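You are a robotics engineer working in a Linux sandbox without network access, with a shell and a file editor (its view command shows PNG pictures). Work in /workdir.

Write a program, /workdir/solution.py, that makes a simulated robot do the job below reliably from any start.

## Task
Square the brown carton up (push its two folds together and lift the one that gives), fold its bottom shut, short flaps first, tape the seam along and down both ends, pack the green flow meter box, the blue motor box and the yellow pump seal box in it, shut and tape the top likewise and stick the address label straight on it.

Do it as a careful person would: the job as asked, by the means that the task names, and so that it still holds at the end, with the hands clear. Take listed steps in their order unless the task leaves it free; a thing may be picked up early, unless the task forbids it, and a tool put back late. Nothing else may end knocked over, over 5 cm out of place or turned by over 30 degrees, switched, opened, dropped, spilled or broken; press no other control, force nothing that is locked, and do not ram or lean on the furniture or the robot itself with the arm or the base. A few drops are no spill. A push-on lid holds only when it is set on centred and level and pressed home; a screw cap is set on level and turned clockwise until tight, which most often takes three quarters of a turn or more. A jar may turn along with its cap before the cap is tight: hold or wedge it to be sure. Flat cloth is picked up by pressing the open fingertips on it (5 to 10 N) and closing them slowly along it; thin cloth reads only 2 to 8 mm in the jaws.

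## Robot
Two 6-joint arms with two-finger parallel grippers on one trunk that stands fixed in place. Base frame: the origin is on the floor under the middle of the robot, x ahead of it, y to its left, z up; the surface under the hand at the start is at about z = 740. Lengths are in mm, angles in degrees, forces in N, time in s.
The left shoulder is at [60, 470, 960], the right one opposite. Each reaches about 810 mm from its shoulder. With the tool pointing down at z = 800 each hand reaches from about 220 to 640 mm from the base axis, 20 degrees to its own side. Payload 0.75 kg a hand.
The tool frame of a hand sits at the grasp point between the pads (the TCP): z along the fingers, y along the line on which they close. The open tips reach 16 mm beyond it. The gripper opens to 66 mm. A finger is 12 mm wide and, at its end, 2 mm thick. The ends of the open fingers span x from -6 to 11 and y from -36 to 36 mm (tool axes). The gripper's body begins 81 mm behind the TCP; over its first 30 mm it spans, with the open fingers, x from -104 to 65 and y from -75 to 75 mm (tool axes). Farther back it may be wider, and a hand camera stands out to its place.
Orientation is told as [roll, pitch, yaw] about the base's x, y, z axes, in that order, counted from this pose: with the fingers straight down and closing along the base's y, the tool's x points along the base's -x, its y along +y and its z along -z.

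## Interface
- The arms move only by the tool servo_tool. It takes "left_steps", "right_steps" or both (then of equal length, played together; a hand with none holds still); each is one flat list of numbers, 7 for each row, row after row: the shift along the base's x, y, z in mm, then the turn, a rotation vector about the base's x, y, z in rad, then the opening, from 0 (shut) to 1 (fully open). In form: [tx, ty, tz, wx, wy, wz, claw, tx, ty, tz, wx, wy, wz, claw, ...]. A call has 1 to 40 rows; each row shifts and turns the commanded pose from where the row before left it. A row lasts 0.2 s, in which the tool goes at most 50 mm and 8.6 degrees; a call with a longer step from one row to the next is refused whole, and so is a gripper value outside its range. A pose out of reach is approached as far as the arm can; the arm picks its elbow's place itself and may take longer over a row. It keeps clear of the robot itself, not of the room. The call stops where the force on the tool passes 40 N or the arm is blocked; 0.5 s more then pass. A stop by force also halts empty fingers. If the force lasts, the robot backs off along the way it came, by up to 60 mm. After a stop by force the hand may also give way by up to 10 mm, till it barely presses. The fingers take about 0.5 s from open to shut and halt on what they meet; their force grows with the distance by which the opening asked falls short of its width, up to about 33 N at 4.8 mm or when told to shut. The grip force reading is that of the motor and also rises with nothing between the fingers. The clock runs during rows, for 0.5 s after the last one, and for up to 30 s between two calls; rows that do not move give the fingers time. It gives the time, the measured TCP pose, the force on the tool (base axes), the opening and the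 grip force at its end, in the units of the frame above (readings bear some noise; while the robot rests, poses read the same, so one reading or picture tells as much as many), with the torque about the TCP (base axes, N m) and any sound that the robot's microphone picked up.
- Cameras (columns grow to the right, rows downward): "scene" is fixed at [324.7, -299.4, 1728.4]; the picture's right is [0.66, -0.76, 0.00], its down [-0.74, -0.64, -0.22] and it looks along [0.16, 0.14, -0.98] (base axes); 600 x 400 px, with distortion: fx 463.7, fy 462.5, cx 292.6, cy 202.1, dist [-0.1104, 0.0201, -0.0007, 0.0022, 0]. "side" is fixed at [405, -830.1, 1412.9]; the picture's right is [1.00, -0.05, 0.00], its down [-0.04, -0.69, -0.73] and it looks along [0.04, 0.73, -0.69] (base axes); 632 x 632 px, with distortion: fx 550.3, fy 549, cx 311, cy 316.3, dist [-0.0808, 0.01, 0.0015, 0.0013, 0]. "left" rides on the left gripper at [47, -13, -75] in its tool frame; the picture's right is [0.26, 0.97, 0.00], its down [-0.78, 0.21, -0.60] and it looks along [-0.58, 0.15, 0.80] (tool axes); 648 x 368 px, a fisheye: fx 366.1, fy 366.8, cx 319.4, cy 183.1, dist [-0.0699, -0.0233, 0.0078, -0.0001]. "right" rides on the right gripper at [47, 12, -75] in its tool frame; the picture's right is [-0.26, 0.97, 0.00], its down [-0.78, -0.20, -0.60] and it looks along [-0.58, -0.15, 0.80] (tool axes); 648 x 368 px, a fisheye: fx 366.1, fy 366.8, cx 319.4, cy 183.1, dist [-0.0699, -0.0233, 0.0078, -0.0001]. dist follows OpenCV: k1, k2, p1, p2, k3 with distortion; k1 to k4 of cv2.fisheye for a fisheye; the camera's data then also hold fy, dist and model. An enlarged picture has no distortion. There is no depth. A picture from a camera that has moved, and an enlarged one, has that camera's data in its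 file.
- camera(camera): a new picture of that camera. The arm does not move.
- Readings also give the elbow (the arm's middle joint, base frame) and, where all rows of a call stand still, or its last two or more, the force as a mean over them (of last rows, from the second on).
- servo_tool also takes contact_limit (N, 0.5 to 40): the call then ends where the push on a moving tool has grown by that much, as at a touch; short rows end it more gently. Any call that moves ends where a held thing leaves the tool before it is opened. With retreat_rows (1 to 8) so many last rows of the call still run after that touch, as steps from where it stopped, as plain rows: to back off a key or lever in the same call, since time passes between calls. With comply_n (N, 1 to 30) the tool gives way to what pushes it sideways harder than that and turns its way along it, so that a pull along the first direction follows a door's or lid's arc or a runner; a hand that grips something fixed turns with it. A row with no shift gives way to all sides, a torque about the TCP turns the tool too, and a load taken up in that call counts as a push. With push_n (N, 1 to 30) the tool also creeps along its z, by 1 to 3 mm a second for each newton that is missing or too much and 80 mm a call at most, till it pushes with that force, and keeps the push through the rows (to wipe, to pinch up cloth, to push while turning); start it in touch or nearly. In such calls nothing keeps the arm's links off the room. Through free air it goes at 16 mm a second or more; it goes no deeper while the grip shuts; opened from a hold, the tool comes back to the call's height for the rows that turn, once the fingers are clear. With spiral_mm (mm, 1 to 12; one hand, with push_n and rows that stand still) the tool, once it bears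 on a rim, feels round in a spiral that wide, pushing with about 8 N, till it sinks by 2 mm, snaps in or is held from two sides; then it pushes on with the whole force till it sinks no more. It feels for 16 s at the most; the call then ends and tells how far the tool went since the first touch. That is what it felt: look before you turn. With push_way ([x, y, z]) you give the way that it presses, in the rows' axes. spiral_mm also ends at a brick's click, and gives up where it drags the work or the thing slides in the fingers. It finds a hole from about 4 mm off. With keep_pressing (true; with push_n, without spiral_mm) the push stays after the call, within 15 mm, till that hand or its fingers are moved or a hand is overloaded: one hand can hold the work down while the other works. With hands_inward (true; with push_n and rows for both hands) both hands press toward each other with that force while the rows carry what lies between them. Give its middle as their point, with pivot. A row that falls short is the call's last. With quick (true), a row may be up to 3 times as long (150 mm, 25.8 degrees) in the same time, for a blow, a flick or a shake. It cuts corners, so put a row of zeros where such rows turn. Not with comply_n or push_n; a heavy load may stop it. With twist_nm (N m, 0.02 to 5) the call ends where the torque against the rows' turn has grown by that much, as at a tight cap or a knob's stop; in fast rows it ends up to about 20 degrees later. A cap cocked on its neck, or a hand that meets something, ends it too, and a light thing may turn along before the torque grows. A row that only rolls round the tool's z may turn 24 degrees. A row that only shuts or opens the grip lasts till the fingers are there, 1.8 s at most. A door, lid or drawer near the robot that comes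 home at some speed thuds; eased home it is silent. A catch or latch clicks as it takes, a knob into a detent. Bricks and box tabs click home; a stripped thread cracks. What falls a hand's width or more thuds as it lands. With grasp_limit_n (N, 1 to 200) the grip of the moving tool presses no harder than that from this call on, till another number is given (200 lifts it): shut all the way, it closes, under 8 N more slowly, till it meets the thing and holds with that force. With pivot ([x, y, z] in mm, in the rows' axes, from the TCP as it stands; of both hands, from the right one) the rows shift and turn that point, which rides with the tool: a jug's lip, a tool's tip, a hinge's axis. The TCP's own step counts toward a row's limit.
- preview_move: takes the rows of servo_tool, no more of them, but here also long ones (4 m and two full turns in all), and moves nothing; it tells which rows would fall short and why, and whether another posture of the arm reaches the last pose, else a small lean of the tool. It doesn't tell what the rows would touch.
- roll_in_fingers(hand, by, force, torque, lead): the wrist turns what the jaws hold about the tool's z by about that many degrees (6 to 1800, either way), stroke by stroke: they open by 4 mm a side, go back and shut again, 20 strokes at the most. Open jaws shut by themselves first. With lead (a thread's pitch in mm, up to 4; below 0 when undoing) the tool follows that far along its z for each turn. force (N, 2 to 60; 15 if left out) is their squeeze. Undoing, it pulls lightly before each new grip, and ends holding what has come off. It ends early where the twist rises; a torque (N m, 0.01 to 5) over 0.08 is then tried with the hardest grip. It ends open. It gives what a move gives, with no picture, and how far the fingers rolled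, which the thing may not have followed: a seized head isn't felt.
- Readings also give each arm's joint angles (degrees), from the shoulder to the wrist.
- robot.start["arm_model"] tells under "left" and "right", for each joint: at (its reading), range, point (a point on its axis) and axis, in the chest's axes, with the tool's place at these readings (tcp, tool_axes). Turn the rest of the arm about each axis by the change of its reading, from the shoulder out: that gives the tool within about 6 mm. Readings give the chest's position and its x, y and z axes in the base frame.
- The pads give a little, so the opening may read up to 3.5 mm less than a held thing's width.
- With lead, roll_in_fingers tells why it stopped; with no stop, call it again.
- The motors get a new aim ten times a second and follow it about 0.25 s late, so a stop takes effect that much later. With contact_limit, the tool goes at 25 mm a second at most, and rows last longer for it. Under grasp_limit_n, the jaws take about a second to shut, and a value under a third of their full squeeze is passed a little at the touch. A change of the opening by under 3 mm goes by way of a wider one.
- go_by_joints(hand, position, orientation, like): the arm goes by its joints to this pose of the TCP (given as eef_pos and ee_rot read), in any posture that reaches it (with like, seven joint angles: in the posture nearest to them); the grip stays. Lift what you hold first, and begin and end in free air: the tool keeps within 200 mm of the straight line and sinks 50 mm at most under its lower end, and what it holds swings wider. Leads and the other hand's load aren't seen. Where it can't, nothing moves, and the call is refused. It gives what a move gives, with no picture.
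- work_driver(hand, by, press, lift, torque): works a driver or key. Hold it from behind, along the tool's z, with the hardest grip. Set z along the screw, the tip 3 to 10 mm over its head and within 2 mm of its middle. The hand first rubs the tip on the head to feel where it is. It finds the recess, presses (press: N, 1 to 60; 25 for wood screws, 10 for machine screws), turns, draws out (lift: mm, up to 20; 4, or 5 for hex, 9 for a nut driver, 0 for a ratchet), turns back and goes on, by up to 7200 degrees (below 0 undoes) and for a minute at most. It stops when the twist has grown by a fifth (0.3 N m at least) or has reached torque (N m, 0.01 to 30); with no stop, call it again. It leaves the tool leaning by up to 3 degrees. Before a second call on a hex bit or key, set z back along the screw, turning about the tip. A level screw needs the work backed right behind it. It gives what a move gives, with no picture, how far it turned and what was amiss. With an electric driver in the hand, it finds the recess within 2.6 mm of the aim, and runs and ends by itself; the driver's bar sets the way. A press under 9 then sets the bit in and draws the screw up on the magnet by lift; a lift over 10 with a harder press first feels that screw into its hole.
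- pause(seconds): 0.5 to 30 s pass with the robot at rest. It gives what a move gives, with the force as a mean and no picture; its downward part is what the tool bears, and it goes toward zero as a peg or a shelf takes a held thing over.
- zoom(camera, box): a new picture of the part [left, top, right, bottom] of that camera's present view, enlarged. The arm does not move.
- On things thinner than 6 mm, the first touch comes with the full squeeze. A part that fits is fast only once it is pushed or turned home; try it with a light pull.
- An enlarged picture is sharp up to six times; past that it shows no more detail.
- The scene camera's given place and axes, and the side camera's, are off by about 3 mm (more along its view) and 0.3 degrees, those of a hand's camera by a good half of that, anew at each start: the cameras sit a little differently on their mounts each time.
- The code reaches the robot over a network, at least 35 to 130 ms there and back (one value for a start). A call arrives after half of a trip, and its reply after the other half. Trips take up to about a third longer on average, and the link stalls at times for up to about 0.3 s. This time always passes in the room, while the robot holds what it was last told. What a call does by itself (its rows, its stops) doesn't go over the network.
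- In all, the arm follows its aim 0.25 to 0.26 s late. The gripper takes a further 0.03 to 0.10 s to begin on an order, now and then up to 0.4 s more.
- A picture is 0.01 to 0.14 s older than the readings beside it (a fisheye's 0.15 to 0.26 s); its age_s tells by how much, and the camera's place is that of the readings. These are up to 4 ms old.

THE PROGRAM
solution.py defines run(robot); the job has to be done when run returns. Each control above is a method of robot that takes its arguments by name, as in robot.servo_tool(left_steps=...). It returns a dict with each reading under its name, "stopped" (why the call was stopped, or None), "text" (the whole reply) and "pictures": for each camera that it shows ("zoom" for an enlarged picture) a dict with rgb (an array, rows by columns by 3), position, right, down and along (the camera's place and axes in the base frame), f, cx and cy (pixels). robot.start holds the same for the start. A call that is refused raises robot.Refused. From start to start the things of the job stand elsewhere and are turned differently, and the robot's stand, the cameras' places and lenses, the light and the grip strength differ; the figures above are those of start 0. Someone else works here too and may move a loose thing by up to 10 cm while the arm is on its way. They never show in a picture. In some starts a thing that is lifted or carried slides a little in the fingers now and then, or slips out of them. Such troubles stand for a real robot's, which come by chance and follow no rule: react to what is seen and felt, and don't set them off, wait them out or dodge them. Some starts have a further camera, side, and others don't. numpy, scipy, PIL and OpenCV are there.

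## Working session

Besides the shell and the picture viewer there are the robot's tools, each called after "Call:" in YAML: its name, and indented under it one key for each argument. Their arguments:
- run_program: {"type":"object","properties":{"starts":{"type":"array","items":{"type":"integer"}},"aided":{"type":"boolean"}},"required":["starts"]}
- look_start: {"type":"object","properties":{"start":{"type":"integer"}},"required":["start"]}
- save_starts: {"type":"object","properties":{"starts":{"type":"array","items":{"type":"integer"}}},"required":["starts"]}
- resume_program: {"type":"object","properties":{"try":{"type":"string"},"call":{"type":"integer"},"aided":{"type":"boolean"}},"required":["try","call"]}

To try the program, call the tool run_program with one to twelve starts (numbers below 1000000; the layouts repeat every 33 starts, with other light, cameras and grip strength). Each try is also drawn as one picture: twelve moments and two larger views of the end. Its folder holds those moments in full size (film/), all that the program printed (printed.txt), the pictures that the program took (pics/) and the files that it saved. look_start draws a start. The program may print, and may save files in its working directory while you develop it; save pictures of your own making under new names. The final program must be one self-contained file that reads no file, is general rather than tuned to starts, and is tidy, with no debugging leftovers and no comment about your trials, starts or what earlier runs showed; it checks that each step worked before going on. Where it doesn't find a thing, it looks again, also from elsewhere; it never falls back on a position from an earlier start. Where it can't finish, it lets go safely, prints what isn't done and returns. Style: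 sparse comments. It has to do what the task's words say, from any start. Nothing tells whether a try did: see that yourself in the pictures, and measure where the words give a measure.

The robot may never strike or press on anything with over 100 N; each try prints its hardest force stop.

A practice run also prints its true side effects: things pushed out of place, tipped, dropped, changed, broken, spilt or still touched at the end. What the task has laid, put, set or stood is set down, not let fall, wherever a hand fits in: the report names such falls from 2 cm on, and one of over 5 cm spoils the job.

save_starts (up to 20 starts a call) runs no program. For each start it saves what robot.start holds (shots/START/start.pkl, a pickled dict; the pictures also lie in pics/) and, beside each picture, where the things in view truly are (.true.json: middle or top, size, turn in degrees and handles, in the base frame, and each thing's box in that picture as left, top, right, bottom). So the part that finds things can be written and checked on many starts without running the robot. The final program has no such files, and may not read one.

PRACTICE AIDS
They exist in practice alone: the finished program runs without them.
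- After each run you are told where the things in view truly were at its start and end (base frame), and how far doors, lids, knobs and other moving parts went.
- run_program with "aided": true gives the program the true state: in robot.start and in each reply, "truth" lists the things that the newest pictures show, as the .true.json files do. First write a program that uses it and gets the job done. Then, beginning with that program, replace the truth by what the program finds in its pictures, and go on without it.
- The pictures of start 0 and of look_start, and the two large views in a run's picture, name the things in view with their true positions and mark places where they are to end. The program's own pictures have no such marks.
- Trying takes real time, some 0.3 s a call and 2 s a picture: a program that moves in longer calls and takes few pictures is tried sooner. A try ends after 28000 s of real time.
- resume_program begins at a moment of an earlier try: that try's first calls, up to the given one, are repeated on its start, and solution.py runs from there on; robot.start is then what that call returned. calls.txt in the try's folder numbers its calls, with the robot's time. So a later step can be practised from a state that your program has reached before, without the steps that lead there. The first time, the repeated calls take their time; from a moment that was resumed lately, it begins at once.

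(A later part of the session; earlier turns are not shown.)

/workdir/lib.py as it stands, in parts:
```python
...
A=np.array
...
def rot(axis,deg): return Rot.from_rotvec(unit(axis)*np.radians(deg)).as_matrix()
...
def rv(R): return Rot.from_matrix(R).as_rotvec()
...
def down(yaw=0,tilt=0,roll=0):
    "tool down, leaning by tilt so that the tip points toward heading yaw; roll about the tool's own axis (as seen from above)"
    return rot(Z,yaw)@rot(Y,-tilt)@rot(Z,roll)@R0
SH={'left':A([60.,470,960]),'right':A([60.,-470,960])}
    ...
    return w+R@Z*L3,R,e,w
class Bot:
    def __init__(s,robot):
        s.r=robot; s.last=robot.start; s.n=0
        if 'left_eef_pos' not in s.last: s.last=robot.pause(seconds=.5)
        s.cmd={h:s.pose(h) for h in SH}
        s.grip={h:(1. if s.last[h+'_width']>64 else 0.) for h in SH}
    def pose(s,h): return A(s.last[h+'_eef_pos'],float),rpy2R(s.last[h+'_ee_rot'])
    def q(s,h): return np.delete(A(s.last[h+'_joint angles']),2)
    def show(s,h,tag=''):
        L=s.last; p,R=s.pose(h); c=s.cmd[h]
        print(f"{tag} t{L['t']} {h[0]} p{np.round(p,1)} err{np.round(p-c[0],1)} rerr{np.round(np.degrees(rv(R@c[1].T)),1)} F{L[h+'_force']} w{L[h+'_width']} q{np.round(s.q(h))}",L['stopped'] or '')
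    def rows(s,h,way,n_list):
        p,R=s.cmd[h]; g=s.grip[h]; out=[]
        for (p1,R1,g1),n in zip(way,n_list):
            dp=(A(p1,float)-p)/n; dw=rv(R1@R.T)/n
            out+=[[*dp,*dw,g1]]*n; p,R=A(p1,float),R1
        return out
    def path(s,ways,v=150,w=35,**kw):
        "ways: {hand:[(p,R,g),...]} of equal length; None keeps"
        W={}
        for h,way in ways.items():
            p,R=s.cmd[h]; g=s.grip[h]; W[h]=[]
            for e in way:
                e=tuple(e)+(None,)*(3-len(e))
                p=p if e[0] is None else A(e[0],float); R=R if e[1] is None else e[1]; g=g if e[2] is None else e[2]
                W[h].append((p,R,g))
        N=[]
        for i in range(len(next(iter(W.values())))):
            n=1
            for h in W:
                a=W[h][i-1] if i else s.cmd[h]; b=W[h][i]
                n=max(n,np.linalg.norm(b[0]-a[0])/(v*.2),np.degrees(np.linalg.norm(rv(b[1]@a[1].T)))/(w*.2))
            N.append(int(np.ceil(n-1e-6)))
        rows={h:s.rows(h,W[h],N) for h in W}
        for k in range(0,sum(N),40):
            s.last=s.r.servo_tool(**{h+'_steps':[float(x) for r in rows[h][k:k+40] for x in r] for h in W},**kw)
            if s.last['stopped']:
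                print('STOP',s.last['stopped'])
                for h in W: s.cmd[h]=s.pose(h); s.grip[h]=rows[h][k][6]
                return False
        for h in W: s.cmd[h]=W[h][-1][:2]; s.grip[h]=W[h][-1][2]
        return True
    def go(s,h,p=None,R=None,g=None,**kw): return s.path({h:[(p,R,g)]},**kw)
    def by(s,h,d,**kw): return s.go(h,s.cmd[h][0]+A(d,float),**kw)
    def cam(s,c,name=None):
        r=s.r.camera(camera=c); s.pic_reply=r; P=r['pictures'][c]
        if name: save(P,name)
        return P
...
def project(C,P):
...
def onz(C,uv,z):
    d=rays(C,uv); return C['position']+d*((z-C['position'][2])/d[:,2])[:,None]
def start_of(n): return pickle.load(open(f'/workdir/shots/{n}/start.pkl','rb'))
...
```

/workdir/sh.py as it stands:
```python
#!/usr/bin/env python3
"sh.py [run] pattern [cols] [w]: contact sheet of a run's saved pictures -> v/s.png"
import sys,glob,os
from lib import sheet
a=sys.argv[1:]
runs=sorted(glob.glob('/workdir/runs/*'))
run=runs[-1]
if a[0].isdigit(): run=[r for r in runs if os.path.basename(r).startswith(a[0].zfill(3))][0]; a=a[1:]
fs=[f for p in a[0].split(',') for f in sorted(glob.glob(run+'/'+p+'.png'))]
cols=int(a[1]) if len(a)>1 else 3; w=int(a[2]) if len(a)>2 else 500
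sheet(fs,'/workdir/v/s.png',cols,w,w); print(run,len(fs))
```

Call:
run_program:
  starts: [21]
  aided: true

```text
start 21: the program ran to its end; ended at 25 s after 25 calls; force stops 0; side effects: none; picture: runs/005_start21/film.png
truly, at the start (base frame, mm): brown carton middle [430.0, -253.0, 742.0], turned -91.0 degrees; green flow meter box middle [434.0, 37.0, 759.0], turned 101.0 degrees; brown carton inside top [385.0, -252.0, 823.0], turned -91.0 degrees; blue motor box middle [407.0, -85.0, 760.0], turned -107.0 degrees; yellow pump seal box middle [347.0, 156.0, 754.0], turned 25.0 degrees; address label middle [518.0, 60.0, 815.0], turned -90.0 degrees; brown carton back bottom flap middle [336.0, -411.0, 751.0], turned to 0.0 degrees (shut 90.0, open 0.0); brown carton back wall middle [428.0, -412.0, 751.0], turned to 178.0 degrees (shut 90.0, open 0.0); brown carton front bottom flap middle [338.0, -251.0, 742.0], turned to 0.0 degrees (shut 90.0, open 0.0); brown carton left bottom flap middle [343.0, -226.0, 748.0], turned to 0.0 degrees (shut 90.0, open 0.0); brown carton left wall middle [430.0, -227.0, 748.0], turned to 2.0 degrees (shut 90.0, open 0.0); brown carton back top flap middle [519.0, -414.0, 751.0], turned to 0.0 degrees (shut 90.0, open 0.0); brown carton front top flap middle [521.0, -254.0, 742.0], turned to 0.0 degrees (shut 90.0, open 0.0); brown carton left top flap middle [517.0, -228.0, 748.0], turned to 0.0 degrees (shut 90.0, open 0.0); label feeder middle [551.0, 60.0, 777.0], turned -90.0 degrees; red tape gun middle [449.0, -666.0, 769.0], turned 10.0 degrees
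truly, at the end (base frame, mm): brown carton middle [430.0, -253.0, 742.0], turned -91.0 degrees; green flow meter box middle [434.0, 37.0, 759.0], turned 101.0 degrees; brown carton inside top [385.0, -252.0, 823.0], turned -91.0 degrees; blue motor box middle [407.0, -85.0, 760.0], turned -107.0 degrees; yellow pump seal box middle [347.0, 156.0, 754.0], turned 25.0 degrees; address label middle [518.0, 60.0, 815.0], turned -90.0 degrees; red tape gun middle [449.0, -666.0, 769.0], turned 10.0 degrees; brown carton right bottom flap middle [340.0, -436.0, 745.0], turned to -0.0 degrees (shut 90.0, open 0.0); brown carton right wall middle [427.0, -438.0, 745.0], turned to 2.0 degrees (shut 90.0, open 0.0); brown carton back bottom flap middle [336.0, -411.0, 751.0], turned to 0.0 degrees (shut 90.0, open 0.0); brown carton back wall middle [428.0, -412.0, 751.0], turned to 178.0 degrees (shut 90.0, open 0.0); brown carton right top flap middle [515.0, -439.0, 745.0], turned to -0.0 degrees (shut 90.0, open 0.0); brown carton back top flap middle [519.0, -414.0, 751.0], turned to 0.0 degrees (shut 90.0, open 0.0); label feeder middle [551.0, 60.0, 777.0], turned -90.0 degrees; brown carton front bottom flap middle [338.0, -251.0, 742.0], turned to 0.0 degrees (shut 90.0, open 0.0); brown carton left bottom flap middle [343.0, -226.0, 748.0], turned to 0.0 degrees (shut 90.0, open 0.0)
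truly, parts that move: brown carton back bottom flap turns from 90 (shut) to 0 (open) degrees: 0 at the start, 0 to 0 on the way, 0 at the end; brown carton back wall turns from 90 (shut) to 0 (open) degrees: 178 at the start, 178 to 178 on the way, 178 at the end; brown carton front bottom flap turns from 90 (shut) to 0 (open) degrees: 0 at the start, 0 to 0 on the way, 0 at the end; brown carton left bottom flap turns from 90 (shut) to 0 (open) degrees: 0 at the start, 0 to 0 on the way, 0 at the end; brown carton left wall turns from 90 (shut) to 0 (open) degrees: 2 at the start, 2 to 2 on the way, 2 at the end; brown carton back top flap turns from 90 (shut) to 0 (open) degrees: 0 at the start, 0 to 0 on the way, 0 at the end; brown carton front top flap turns from 90 (shut) to 0 (open) degrees: 0 at the start, 0 to 0 on the way, 0 at the end; brown carton left top flap turns from 90 (shut) to 0 (open) degrees: 0 at the start, 0 to 0 on the way, 0 at the end
8.9] err[1.  0.5 5.2] rerr[ 0.3 -0.6 -0. ] F[0.9, 1.7, 4.3] w66.1 q[ 24.   5. 117.   0.  59.  24.] 
[0, 0, 0] t3.0 r p[ 369.3 -332.4  898.8] err[0.9 0.4 5.1] rerr[ 0.3 -0.6 -0. ] F[1.0, 1.3, 3.3] w66.1 q[ 24.   5. 117.   0.  59.  24.] 
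[50, 0, 0] t3.9 r p[ 412.7 -333.2  893.2] err[-5.7 -0.4 -0.5] rerr[-0.   0.2  0.1] F[-9.9, -2.7, -0.5] w66.1 q[ 21.  12. 107.   0.  62.  21.] 
[-50, 0, 0] t4.9 r p[ 370.5 -334.7  893.1] err[ 2.1 -1.9 -0.6] rerr[-0.   0.3  0.1] F[9.4, 3.3, -1.0] w66.1 q[ 24.   6. 116.   0.  59.  23.] 
[0, -100, 0] t6.3 r p[ 368.4 -430.7  891.2] err[ 0.   2.1 -2.5] rerr[ 0.3  0.4 -0. ] F[9.8, 2.4, -0.4] w66.1 q[  7.   1. 122.   0.  58.   7.] 
[0, 100, 0] t7.6 r p[ 364.5 -336.   895.1] err[-3.9 -3.2  1.4] rerr[0.1 0.2 0.1] F[-7.4, -4.2, -1.2] w66.1 q[ 24.   4. 118.   0.  59.  23.] 
[0, 0, 3] t8.4 r p[ 364.9 -335.8  896.9] err[-3.5 -3.   0.2] rerr[-0.   0.4  0. ] F[-6.9, -4.3, -2.5] w66.1 q[ 24.   5. 117.   0.  60.  23.] 
[0, 0, 3] t9.2 r p[ 364.3 -336.1  897.9] err[-4.1 -3.3 -1.8] rerr[-0.1  0.8  0. ] F[-4.2, -2.8, -3.8] w66.1 q[ 24.   5. 117.   0.  60.  23.] 
[0, 0, 3] t10.0 r p[ 364.1 -336.   898.7] err[-4.3 -3.2 -4. ] rerr[-0.2  0.9  0. ] F[-1.6, -2.3, -4.6] w66.1 q[ 24.   4. 117.   0.  61.  23.] 
[0, 0, -3] t10.7 r p[ 365.5 -335.4  898.7] err[-2.9 -2.6 -1. ] rerr[-0.   0.5 -0. ] F[-1.8, -2.1, -0.6] w66.1 q[ 24.   4. 117.   0.  60.  23.] 
[0, 0, -3] t11.5 r p[ 367.5 -334.3  898.7] err[-0.9 -1.5  2. ] rerr[ 0.2  0.  -0. ] F[-2.6, -2.6, 1.5] w66.1 q[ 24.   5. 117.   0.  60.  23.] 
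[0, 0, -3] t12.3 r p[ 369.4 -333.6  898.4] err[ 1.  -0.8  4.7] rerr[ 0.5 -0.6 -0. ] F[2.3, 0.1, 4.8] w66.1 q[ 24.   5. 117.   0.  59.  23.] 
 t14.1 r p[ 375.9 -203.   978.3] err[-4.1 -3.  -1.7] rerr[-0.4  0.2  0.2] F[-7.8, -7.3, -3.2] w66.1 q[40. 12. 90. -0. 78. 40.] 
 t18.1 r p[ 467.5 -661.3  895.8] err[-2.5 -1.3 -4.2] rerr[ 1.   0.5 -0.3] F[-10.1, 5.1, -1.0] w66.1 q[-26.  24.  89.   1.  68. -36.] 
 t21.2 r p[ 555.1 -603.1  856.9] err[-4.9 -3.1 -3.1] rerr[-0.3  0.5 -0.2] F[-16.2, 3.1, 0.5] w66.1 q[-15.  38.  72.  -0.  70.  55.] 
 t22.2 r p[ 582.8 -602.8  817.8] err[-7.2 -2.8 -2.2] rerr[-0.4  0.9 -0.1] F[-17.3, 3.6, 1.3] w66.1 q[-14.  47.  63.  -0.  71.  66.] 
 t24.5 r p[ 361.4 -597.5  860.3] err[1.4 2.5 0.3] rerr[-0.4  0.5 -0.3] F[9.2, -2.6, -2.1] w66.1 q[-23.   7. 122.  -1.  51.  48.] 
[{'name': 'red tape gun', 'centre': [449.0, -666.0, 769.0], 'size': [307.0, 125.0, 58.0], 'yaw': 10.0, 'tilt': 0, 'foot_top_z': [740.0, 798.0], 'handles': [[360.0, -699.0, 769.0]]}]
```

```bash
cd /workdir; python3 sh.py 'a*' 3 600
```

```text
/workdir/runs/005_start21 7
```

View /workdir/v/s.png

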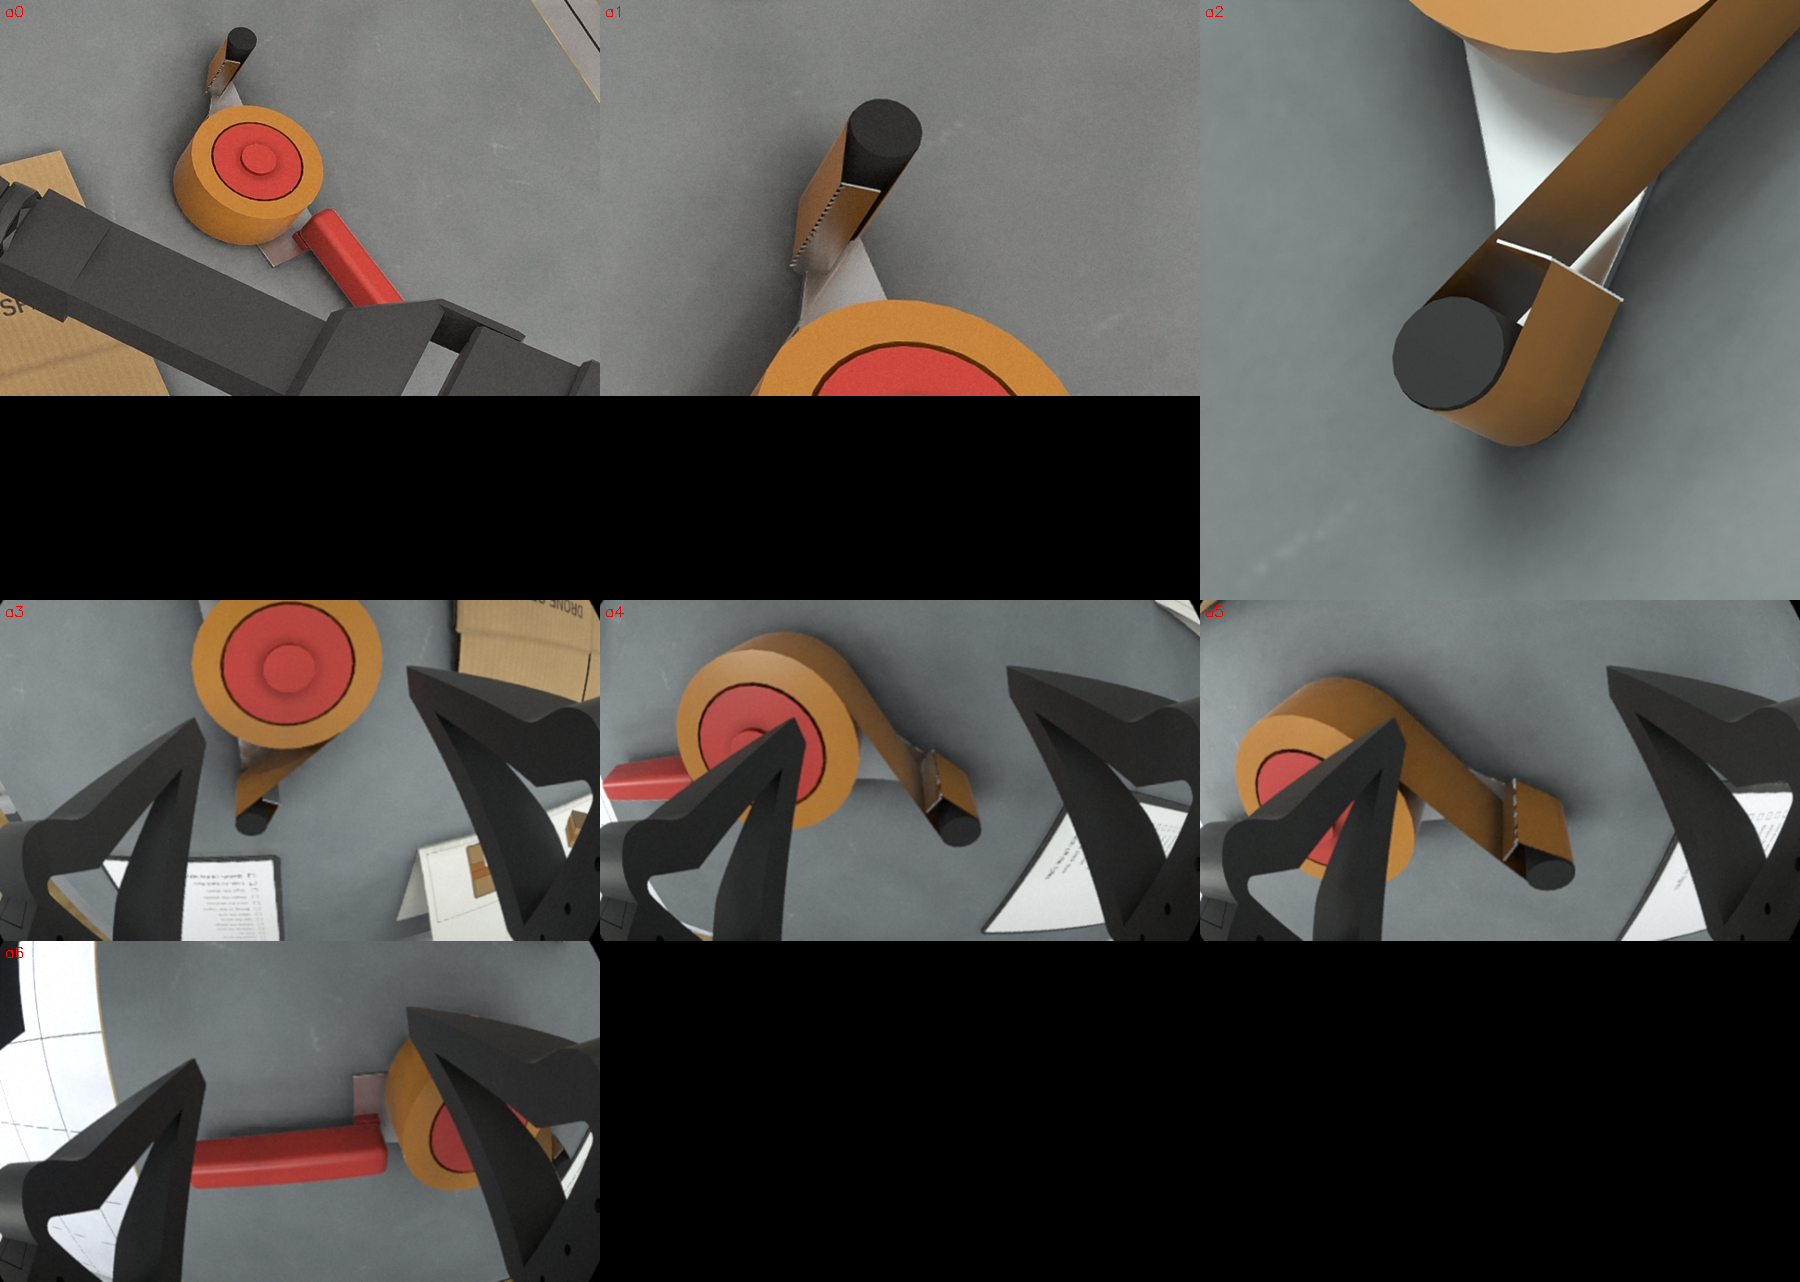

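```bash
cd /workdir; cat >> lib.py <<'E'
def ortho(C,o,ex,ey,xr,yr,s=1.,grid=0):
    "picture of the plane o+x*ex+y*ey; x to the right, y up"
    xs=np.arange(xr[0],xr[1],1/s); ys=np.arange(yr[1],yr[0],-1/s)
    P=A(o,float)+xs[None,:,None]*A(ex,float)+ys[:,None,None]*A(ey,float)
    u=project(C,P).astype(np.float32); im=cv2.remap(C['rgb'],u[...,0],u[...,1],cv2.INTER_LINEAR)[:,:,::-1].copy()
    if grid:
        for x in range(int(np.ceil(xr[0]/grid))*grid,int(xr[1]),grid):
            cv2.putText(im,str(x),(int((x-xr[0])*s)+2,10),0,.35,(255,255,0),1)
            for y in range(int(np.ceil(yr[0]/grid))*grid,int(yr[1]),grid):
                cv2.circle(im,(int((x-xr[0])*s),int((yr[1]-y)*s)),1,(255,255,0),-1)
                cv2.putText(im,str(y),(0,int((yr[1]-y)*s)+3),0,.35,(255,255,0),1)
    return im
def load(f): return pickle.load(open(f,'rb'))
E
python3 -c "
from lib import *
R=rot(Z,10)
d='runs/005_start21/'
a=ortho(load(d+'a0.pkl'),[449,-666,794],R[:,0],R[:,1],(-160,170),(-80,80),3,20)
C=start_of(5)['pictures']['scene']
b=ortho(load(d+'a1.pkl'),[449,-666,794],R[:,0],R[:,1],(90,170),(-70,10),6,10)
c=ortho(load(d+'a2.pkl'),[449,-666,794],R[:,0],R[:,1],(90,170),(-70,10),6,10)
o=np.zeros((960,990,3),np.uint8); o[:480]=a; o[480:,:480]=b; o[480:,480:960]=c
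cv2.imwrite('v/s.png',o)
print(load(d+'a2.pkl')['position'])
"
```

```text
[ 912.2 -297.4 2055. ]
```

View /workdir/v/s.png

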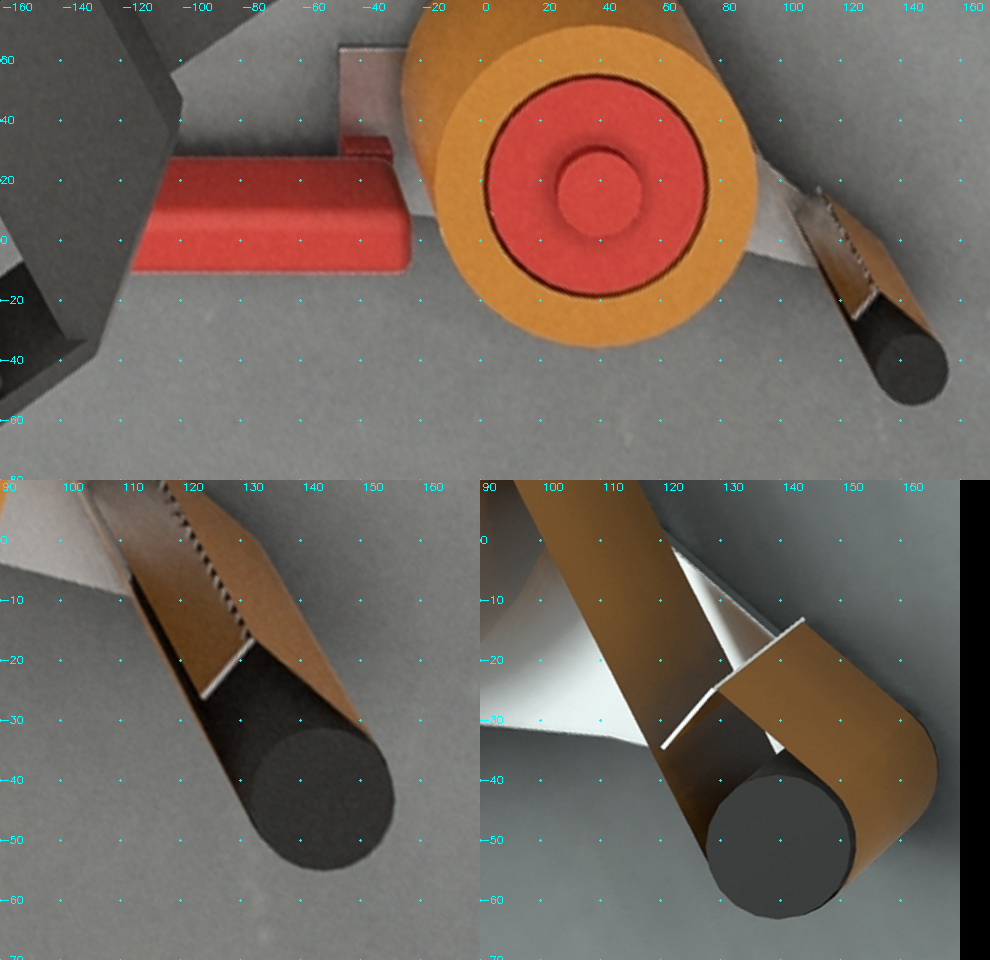

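```bash
cd /workdir
python3 -c "
from lib import *
from scipy.optimize import least_squares
G=rot(Z,10); o=A([449,-666,0.])
P=A([[36.5,9.5,798],[141.5,-50.5,796]])@G.T+o
d='runs/005_start21/'
obs={'a3':[(289,68),(251,222)],'a4':[(152,146),(362,231)],'a5':[None,(350,274)]}
for k,v in obs.items():
    C=load(d+k+'.pkl'); u=project(C,P)
    for i in range(2):
        if v[i]: 
            q=A(v[i])*648/600; print(k,u[i],q,onz(C,[q],P[i,2])[0]-P[i],np.linalg.norm(P[i]-C['position']))
"
```

```text
a3 [339.33  78.71] [312.12  73.44] [ -4.07 -13.29   0.  ] 184.7387081567127
a3 [289.16 243.93] [271.08 239.76] [ -5.08 -11.75   0.  ] 251.33986657197252
a4 [162.91 165.03] [164.16 157.68] [1.43 4.32 0.  ] 178.96140138115683
a4 [383.62 241.09] [390.96 249.48] [ 5.64 -6.39  0.  ] 198.86089198595502
a5 [366.57 295.46] [378.   295.92] [ 5.3  -1.04  0.  ] 168.37898812674226
```

```bash
cd /workdir; cat >> lib.py <<'E'
def truth(r): return {t['name'].replace('brown carton ','').replace('brown carton','C'):t for t in r.get('truth',[])}
def tshow(r,tag=''):
    T=truth(r); o=[]
    if 'C' in T: c=T['C']; o.append(f"C{[int(x) for x in c['centre']]} y{c['yaw']:.0f} t{c['tilt']}")
    for k in sorted(T):
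        if 'now' in T[k]: o.append(''.join(w[0] for w in k.split())+f"={T[k]['now']:.0f}")
    print('   T',tag,' '.join(o))
E
cat > solution.py <<'E'
import sys; sys.path.insert(0,'/workdir')
from lib import *
def run(robot):
    b=Bot(robot); b.cams=robot.start['pictures']
    RL=down(-90,30); RR=down(90,30)
    b.path({'left':[([380,-50,850],RL,1)],'right':[([380,-470,850],RR,1)]})
    b.cam('left','a0'); b.cam('right','a1')
    for h in SH:
        b.go(h,[380,b.cmd[h][0][1],775]); b.show(h)
        b.by(h,[0,0,-40],contact_limit=5,v=25); b.show(h,'touch')
    b.cam('left','a2'); b.cam('right','a3'); b.cam('side','a4'); tshow(b.pic_reply)
    for k in range(4):
        b.path({'left':[(b.cmd['left'][0]+[0,-5,0],)],'right':[(b.cmd['right'][0]+[0,5,0],)]},v=30)
        b.show('left'); b.show('right'); tshow(b.last)
    b.cam('left','a5'); b.cam('right','a6'); b.cam('side','a7'); tshow(b.pic_reply)
E
```

```text
(no output)
```

Call:
run_program:
  starts: [5]
  aided: true

```text
start 5: the program ran to its end; ended at 14 s after 17 calls; force stops 0; side effects: pk carton right is still touched; pk carton left is still touched; picture: runs/006_start5/film.png
truly, at the start (base frame, mm): brown carton middle [380.0, -180.0, 742.0], turned -90.0 degrees; green flow meter box middle [337.0, 102.0, 759.0], turned -162.0 degrees; brown carton inside top [335.0, -180.0, 823.0], turned -90.0 degrees; blue motor box middle [365.0, 189.0, 760.0], turned -115.0 degrees; yellow pump seal box middle [535.0, -29.0, 754.0], turned -147.0 degrees; address label middle [468.0, 110.0, 815.0], turned -90.0 degrees; brown carton back wall middle [380.0, -340.0, 751.0], turned to 178.0 degrees (shut 90.0, open 0.0); brown carton back top flap middle [471.0, -340.0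, 751.0], turned to 0.0 degrees (shut 90.0, open 0.0); brown carton back bottom flap middle [289.0, -340.0, 751.0], turned to 0.0 degrees (shut 90.0, open 0.0); label feeder middle [501.0, 110.0, 777.0], turned -90.0 degrees; brown carton left wall middle [380.0, -155.0, 748.0], turned to 2.0 degrees (shut 90.0, open 0.0); brown carton front top flap middle [471.0, -180.0, 742.0], turned to 0.0 degrees (shut 90.0, open 0.0); brown carton left top flap middle [467.0, -155.0, 748.0], turned to 0.0 degrees (shut 90.0, open 0.0); brown carton front bottom flap middle [289.0, -180.0, 742.0], turned to 0.0 degrees (shut 90.0, open 0.0); brown carton left bottom flap middle [293.0, -155.0, 748.0], turned to 0.0 degrees (shut 90.0, open 0.0); red tape gun middle [399.0, -616.0, 769.0], turned 10.0 degrees
truly, at the end (base frame, mm): brown carton middle [381.0, -178.0, 742.0], turned -91.0 degrees; green flow meter box middle [337.0, 102.0, 759.0], turned -162.0 degrees; brown carton inside top [337.0, -177.0, 823.0], turned -91.0 degrees; blue motor box middle [365.0, 189.0, 760.0], turned -115.0 degrees; yellow pump seal box middle [535.0, -29.0, 754.0], turned -147.0 degrees; address label middle [468.0, 110.0, 815.0], turned -90.0 degrees; brown carton left wall middle [382.0, -152.0, 748.0], turned to 2.0 degrees (shut 90.0, open 0.0); brown carton right wall middle [378.0, -363.0, 745.0], turned to 2.0 degrees (shut 90.0, open 0.0); brown carton back wall middle [379.0, -337.0, 751.0], turned to 178.0 degrees (shut 90.0, open 0.0); brown carton left bottom flap middle [294.0, -151.0, 748.0], turned to 0.0 degrees (shut 90.0, open 0.0); brown carton right top flap middle [466.0, -364.0, 745.0], turned to -0.0 degrees (shut 90.0, open 0.0); brown carton left top flap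 middle [469.0, -154.0, 748.0], turned to 0.0 degrees (shut 90.0, open 0.0); brown carton right bottom flap middle [291.0, -361.0, 745.0], turned to -0.0 degrees (shut 90.0, open 0.0); brown carton front bottom flap middle [290.0, -176.0, 742.0], turned to 0.0 degrees (shut 90.0, open 0.0); brown carton back top flap middle [470.0, -339.0, 751.0], turned to 0.0 degrees (shut 90.0, open 0.0); brown carton front top flap middle [473.0, -179.0, 742.0], turned to 0.0 degrees (shut 90.0, open 0.0)
truly, parts that move: brown carton back wall turns from 90 (shut) to 0 (open) degrees: 178 at the start, 178 to 178 on the way, 178 at the end; brown carton back top flap turns from 90 (shut) to 0 (open) degrees: 0 at the start, 0 to 0 on the way, 0 at the end; brown carton back bottom flap turns from 90 (shut) to 0 (open) degrees: 0 at the start, 0 to 0 on the way, 0 at the end; brown carton left wall turns from 90 (shut) to 0 (open) degrees: 2 at the start, 2 to 2 on the way, 2 at the end; brown carton front top flap turns from 90 (shut) to 0 (open) degrees: 0 at the start, 0 to 0 on the way, 0 at the end; brown carton left top flap turns from 90 (shut) to 0 (open) degrees: 0 at the start, 0 to 0 on the way, 0 at the end; brown carton front bottom flap turns from 90 (shut) to 0 (open) degrees: 0 at the start, 0 to 0 on the way, 0 at the end; brown carton left bottom flap turns from 90 (shut) to 0 (open) degrees: 0 at the start, 0 to 0 on the way, 0 at the end
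ar along as the tool got
touch t6.7 l p[376.7 -48.8 760. ] err[0. 0. 0.] rerr[0. 0. 0.] F[-3.1, 4.0, -0.2] w65.7 q[ 52.  53.  69.  32.  39. -60.] stopped in row 5 (left hand): the force on the tool changed by as much as was asked; the commanded pose now lies on the row's line, as far along as the tool got
 t7.9 r p[ 378.7 -467.5  780.7] err[-1.3  2.5  5.7] rerr[1.  0.9 0.3] F[3.2, -1.3, 3.6] w66.1 q[ -17.   25.  124.   39.   50. -138.] 
STOP stopped in row 7 (right hand): the force on the tool changed by as much as was asked; the commanded pose now lies on the row's line, as far along as the tool got
touch t10.0 r p[ 376.2 -467.2  756.1] err[0. 0. 0.] rerr[0. 0. 0.] F[-1.5, -0.6, -0.4] w66.1 q[ -18.   29.  124.   42.   47. -142.] stopped in row 7 (right hand): the force on the tool changed by as much as was asked; the commanded pose now lies on the row's line, as far along as the tool got
   T  C[380, -180, 742] y-90 t0 bbf=0 btf=0 bw=178 fbf=0 lbf=0 ltf=0 lw=2 rbf=-0 rw=2
 t11.2 l p[378.6 -50.7 763.2] err[1.9 3.1 3.2] rerr[ 0.  -0.3 -0.2] F[-9.3, 12.1, 3.7] w66.1 q[ 52.  53.  68.  31.  39. -59.] 
 t11.2 r p[ 376.4 -467.1  756.1] err[ 0.2 -4.9  0. ] rerr[-0.3 -0.1  0. ] F[4.4, -6.0, -0.2] w66.1 q[ -18.   29.  124.   42.   47. -142.] 
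   T  C[380, -180, 742] y-90 t0 bbf=0 btf=0 bw=178 fbf=0 lbf=0 ltf=0 lw=2 rbf=-0 rw=2
 t12.1 l p[378.1 -56.8 764.1] err[1.4 2.  4.1] rerr[ 0.  -0.3 -0.2] F[-8.4, 12.8, 3.7] w66.1 q[ 53.  54.  67.  30.  40. -58.] 
 t12.1 r p[ 376.4 -467.1  756.2] err[ 0.2 -9.9  0.1] rerr[-0.6 -0.2 -0.2] F[2.9, -9.1, 1.9] w66.1 q[ -17.   29.  124.   42.   47. -142.] 
   T  C[380, -180, 742] y-90 t0 btf=0 bw=178 fbf=0 ftf=0 lbf=0 ltf=0 lw=2 rbf=-0 rw=2
 t13.0 l p[378.3 -61.9 763.5] err[1.6 1.9 3.5] rerr[ 0.  -0.3 -0.3] F[-8.8, 12.7, 3.3] w66.1 q[ 53.  55.  65.  30.  40. -57.] 
 t13.0 r p[ 376.7 -454.3  756.3] err[ 0.5 -2.1  0.2] rerr[-0.4 -0.3  0.6] F[3.7, -1.5, -0.1] w66.1 q[ -15.   29.  124.   43.   46. -141.] 
   T  C[380, -179, 742] y-90 t0 bbf=0 btf=0 bw=178 fbf=0 ftf=0 lbf=0 ltf=0 lw=2 rbf=-0 rw=2
 t13.8 l p[379.6 -64.6 763.2] err[2.9 4.2 3.2] rerr[ 0.2 -0.3  0. ] F[-10.7, 15.7, 5.8] w65.7 q[ 53.  55.  63.  29.  41. -56.] 
 t13.8 r p[ 377.4 -452.1  756. ] err[ 1.2 -4.9 -0.1] rerr[-0.4 -0.2  0.1] F[4.5, -4.8, 0.2] w66.1 q[ -15.   29.  124.   44.   46. -141.] 
   T  C[381, -177, 742] y-91 t0 bbf=0 btf=0 bw=178 fbf=0 ftf=0 lbf=0 ltf=0 lw=2 rbf=-0 rw=2
   T  C[381, -178, 742] y-91 t0 btf=0 bw=178 fbf=0 ftf=0 lbf=0 ltf=0 lw=2 rbf=-0 rtf=-0 rw=2
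```

```bash
cd /workdir; python3 sh.py 'a*' 3 480; head -12 runs/006*/printed.txt
```

```text
/workdir/runs/006_start5 8
 t5.0 l p[378.1 -49.8 777.1] err[-1.9  0.2  2.1] rerr[-0.1  1.4 -0.6] F[1.1, -2.0, 3.1] w66.1 q[ 52.  51.  69.  30.  40. -58.] 
STOP stopped in row 5 (left hand): the force on the tool changed by as much as was asked; the commanded pose now lies on the row's line, as far along as the tool got
touch t6.7 l p[376.7 -48.8 760. ] err[0. 0. 0.] rerr[0. 0. 0.] F[-3.1, 4.0, -0.2] w65.7 q[ 52.  53.  69.  32.  39. -60.] stopped in row 5 (left hand): the force on the tool changed by as much as was asked; the commanded pose now lies on the row's line, as far along as the tool got
 t7.9 r p[ 378.7 -467.5  780.7] err[-1.3  2.5  5.7] rerr[1.  0.9 0.3] F[3.2, -1.3, 3.6] w66.1 q[ -17.   25.  124.   39.   50. -138.] 
STOP stopped in row 7 (right hand): the force on the tool changed by as much as was asked; the commanded pose now lies on the row's line, as far along as the tool got
touch t10.0 r p[ 376.2 -467.2  756.1] err[0. 0. 0.] rerr[0. 0. 0.] F[-1.5, -0.6, -0.4] w66.1 q[ -18.   29.  124.   42.   47. -142.] stopped in row 7 (right hand): the force on the tool changed by as much as was asked; the commanded pose now lies on the row's line, as far along as the tool got
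   T  C[380, -180, 742] y-90 t0 bbf=0 btf=0 bw=178 fbf=0 lbf=0 ltf=0 lw=2 rbf=-0 rw=2
 t11.2 l p[378.6 -50.7 763.2] err[1.9 3.1 3.2] rerr[ 0.  -0.3 -0.2] F[-9.3, 12.1, 3.7] w66.1 q[ 52.  53.  68.  31.  39. -59.] 
 t11.2 r p[ 376.4 -467.1  756.1] err[ 0.2 -4.9  0. ] rerr[-0.3 -0.1  0. ] F[4.4, -6.0, -0.2] w66.1 q[ -18.   29.  124.   42.   47. -142.] 
   T  C[380, -180, 742] y-90 t0 bbf=0 btf=0 bw=178 fbf=0 lbf=0 ltf=0 lw=2 rbf=-0 rw=2
 t12.1 l p[378.1 -56.8 764.1] err[1.4 2.  4.1] rerr[ 0.  -0.3 -0.2] F[-8.4, 12.8, 3.7] w66.1 q[ 53.  54.  67.  30.  40. -58.] 
 t12.1 r p[ 376.4 -467.1  756.2] err[ 0.2 -9.9  0.1] rerr[-0.6 -0.2 -0.2] F[2.9, -9.1, 1.9] w66.1 q[ -17.   29.  124.   42.   47. -142.] 
```

View /workdir/v/s.png

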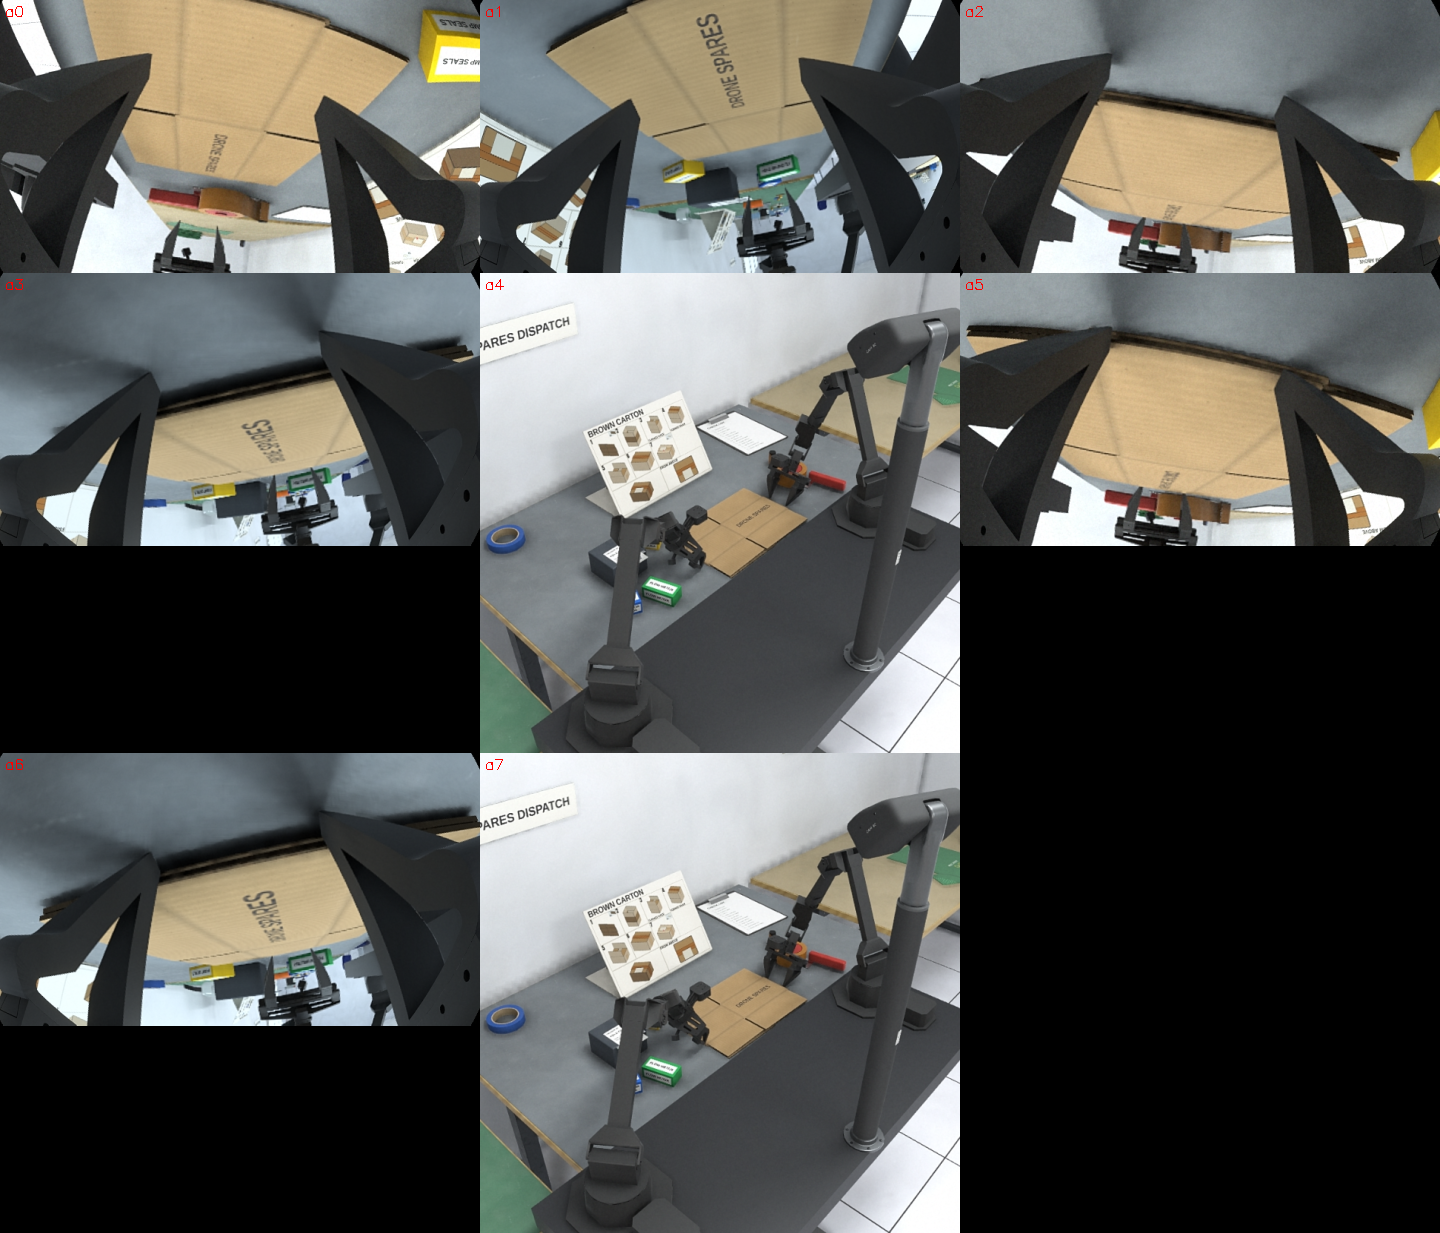

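```bash
cd /workdir; mkdir -p st; python3 - <<'E'
s=open('lib.py').read()
s=s.replace("""        s.r=robot; s.last=robot.start; s.n=0
        if 'left_eef_pos' not in s.last: s.last=robot.pause(seconds=.5)
""","""        s.r=Counter(robot); s.last=robot.start; s.cams=robot.start['pictures']; s.m={}
        if s.last['t']>0:
            import glob
            best=None
            for f in glob.glob('/workdir/st/*.pkl'):
                k=A([float(x) for x in os.path.basename(f)[:-4].split('_')]); e=np.abs(k-key(s.last)).sum()
                if best is None or e<best[0]: best=(e,f)
            if best[0]>.01: print('state mismatch',best[0])
            s.cmd,s.grip,s.cams,s.m,s.r.n=pickle.load(open(best[1],'rb')); return
""")
s=s.replace("class Bot:","""class Counter:
    def __init__(s,r): s.r=r; s.n=0
    def __getattr__(s,k):
        if k in('Refused','start'): return getattr(s.r,k)
        def f(**kw):
            s.n+=1; return getattr(s.r,k)(**kw)
        return f
def key(L): return A([L['t'],*L['left_eef_pos'],*L['right_eef_pos']])
class Bot:
    def mark(s,name=''):
        s.last=s.r.pause(seconds=.5)
        pickle.dump((s.cmd,s.grip,s.cams,s.m,s.r.n),open('/workdir/st/'+'_'.join('%.1f'%x for x in key(s.last))+'.pkl','wb')); print('MARK',name,s.r.n,'t',s.last['t'])""")
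s=s.replace("""                print('STOP',s.last['stopped'])
                for h in W: s.cmd[h]=s.pose(h); s.grip[h]=rows[h][k][6]
                return False""","""                import re
                m=re.search(r'row (\\d+)',s.last['stopped']); i=min(k+int(m.group(1))-1 if m else k,sum(N)-1)
                if 'as much as was asked' not in s.last['stopped']: print('STOP',s.last['stopped'])
                for h in W:
                    p,R=s.cmd[h]
                    for r in rows[h][:i]: p=p+r[:3]; R=Rot.from_rotvec(r[3:6]).as_matrix()@R
                    d=A(rows[h][i][:3]); s.grip[h]=rows[h][i][6]
                    if "row's line" in s.last['stopped'] and d@d>0: s.cmd[h]=(p+d*((s.pose(h)[0]-p)@d)/(d@d),R)
                    else: s.cmd[h]=s.pose(h)
                return False""")
s=s.replace("""print(f"{tag} t{L['t']} {h[0]} p{np.round(p,1)} err{np.round(p-c[0],1)} rerr{np.round(np.degrees(rv(R@c[1].T)),1)} F{L[h+'_force']} w{L[h+'_width']} q{np.round(s.q(h))}",L['stopped'] or '')""",
"""I=lambda v:' '.join('%.0f'%x for x in v)
        print(f"{tag} {h[0]} p {I(p)} e {I(p-c[0])} r {I(np.degrees(rv(R@c[1].T)))} F {I(L[h+'_force'])} w{L[h+'_width']:.0f}"+(f" q {I(s.q(h))}" if q else ''))""").replace("def show(s,h,tag=''):","def show(s,h,tag='',q=False):")
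open('lib.py','w').write(s)
E
cat > solution.py <<'E'
import sys; sys.path.insert(0,'/workdir')
from lib import *
def run(robot):
    b=Bot(robot)
    RL=down(-90,30); RR=down(90,30)
    b.path({'left':[([380,-55,850],RL,1),([380,-55,775],)],'right':[([380,-465,850],RR,1),([380,-465,775],)]})
    for h in SH:
        b.by(h,[0,0,-40],contact_limit=5,v=25); b.show(h,'touch')
    L=b.cmd['left'][0]+[0,-17,-3]; Rr=b.cmd['right'][0]+[0,20,0]
    b.path({'left':[(L,)],'right':[(Rr,)]},v=30); b.show('left'); b.show('right')
    b.cam('scene'); tshow(b.pic_reply)
    b.mark('a')
    for th in (5,10,20,30,45,60,75,90):
        t=np.radians(th)
        b.go('right',Rr+[0,8+160*(1-np.cos(t)),160*np.sin(t)-5],v=40); b.show('left',th); b.show('right'); tshow(b.last)
        if th in(20,60,90): b.cam('side','a%02d'%th)
    b.mark('b')
E
```

```text
(no output)
```

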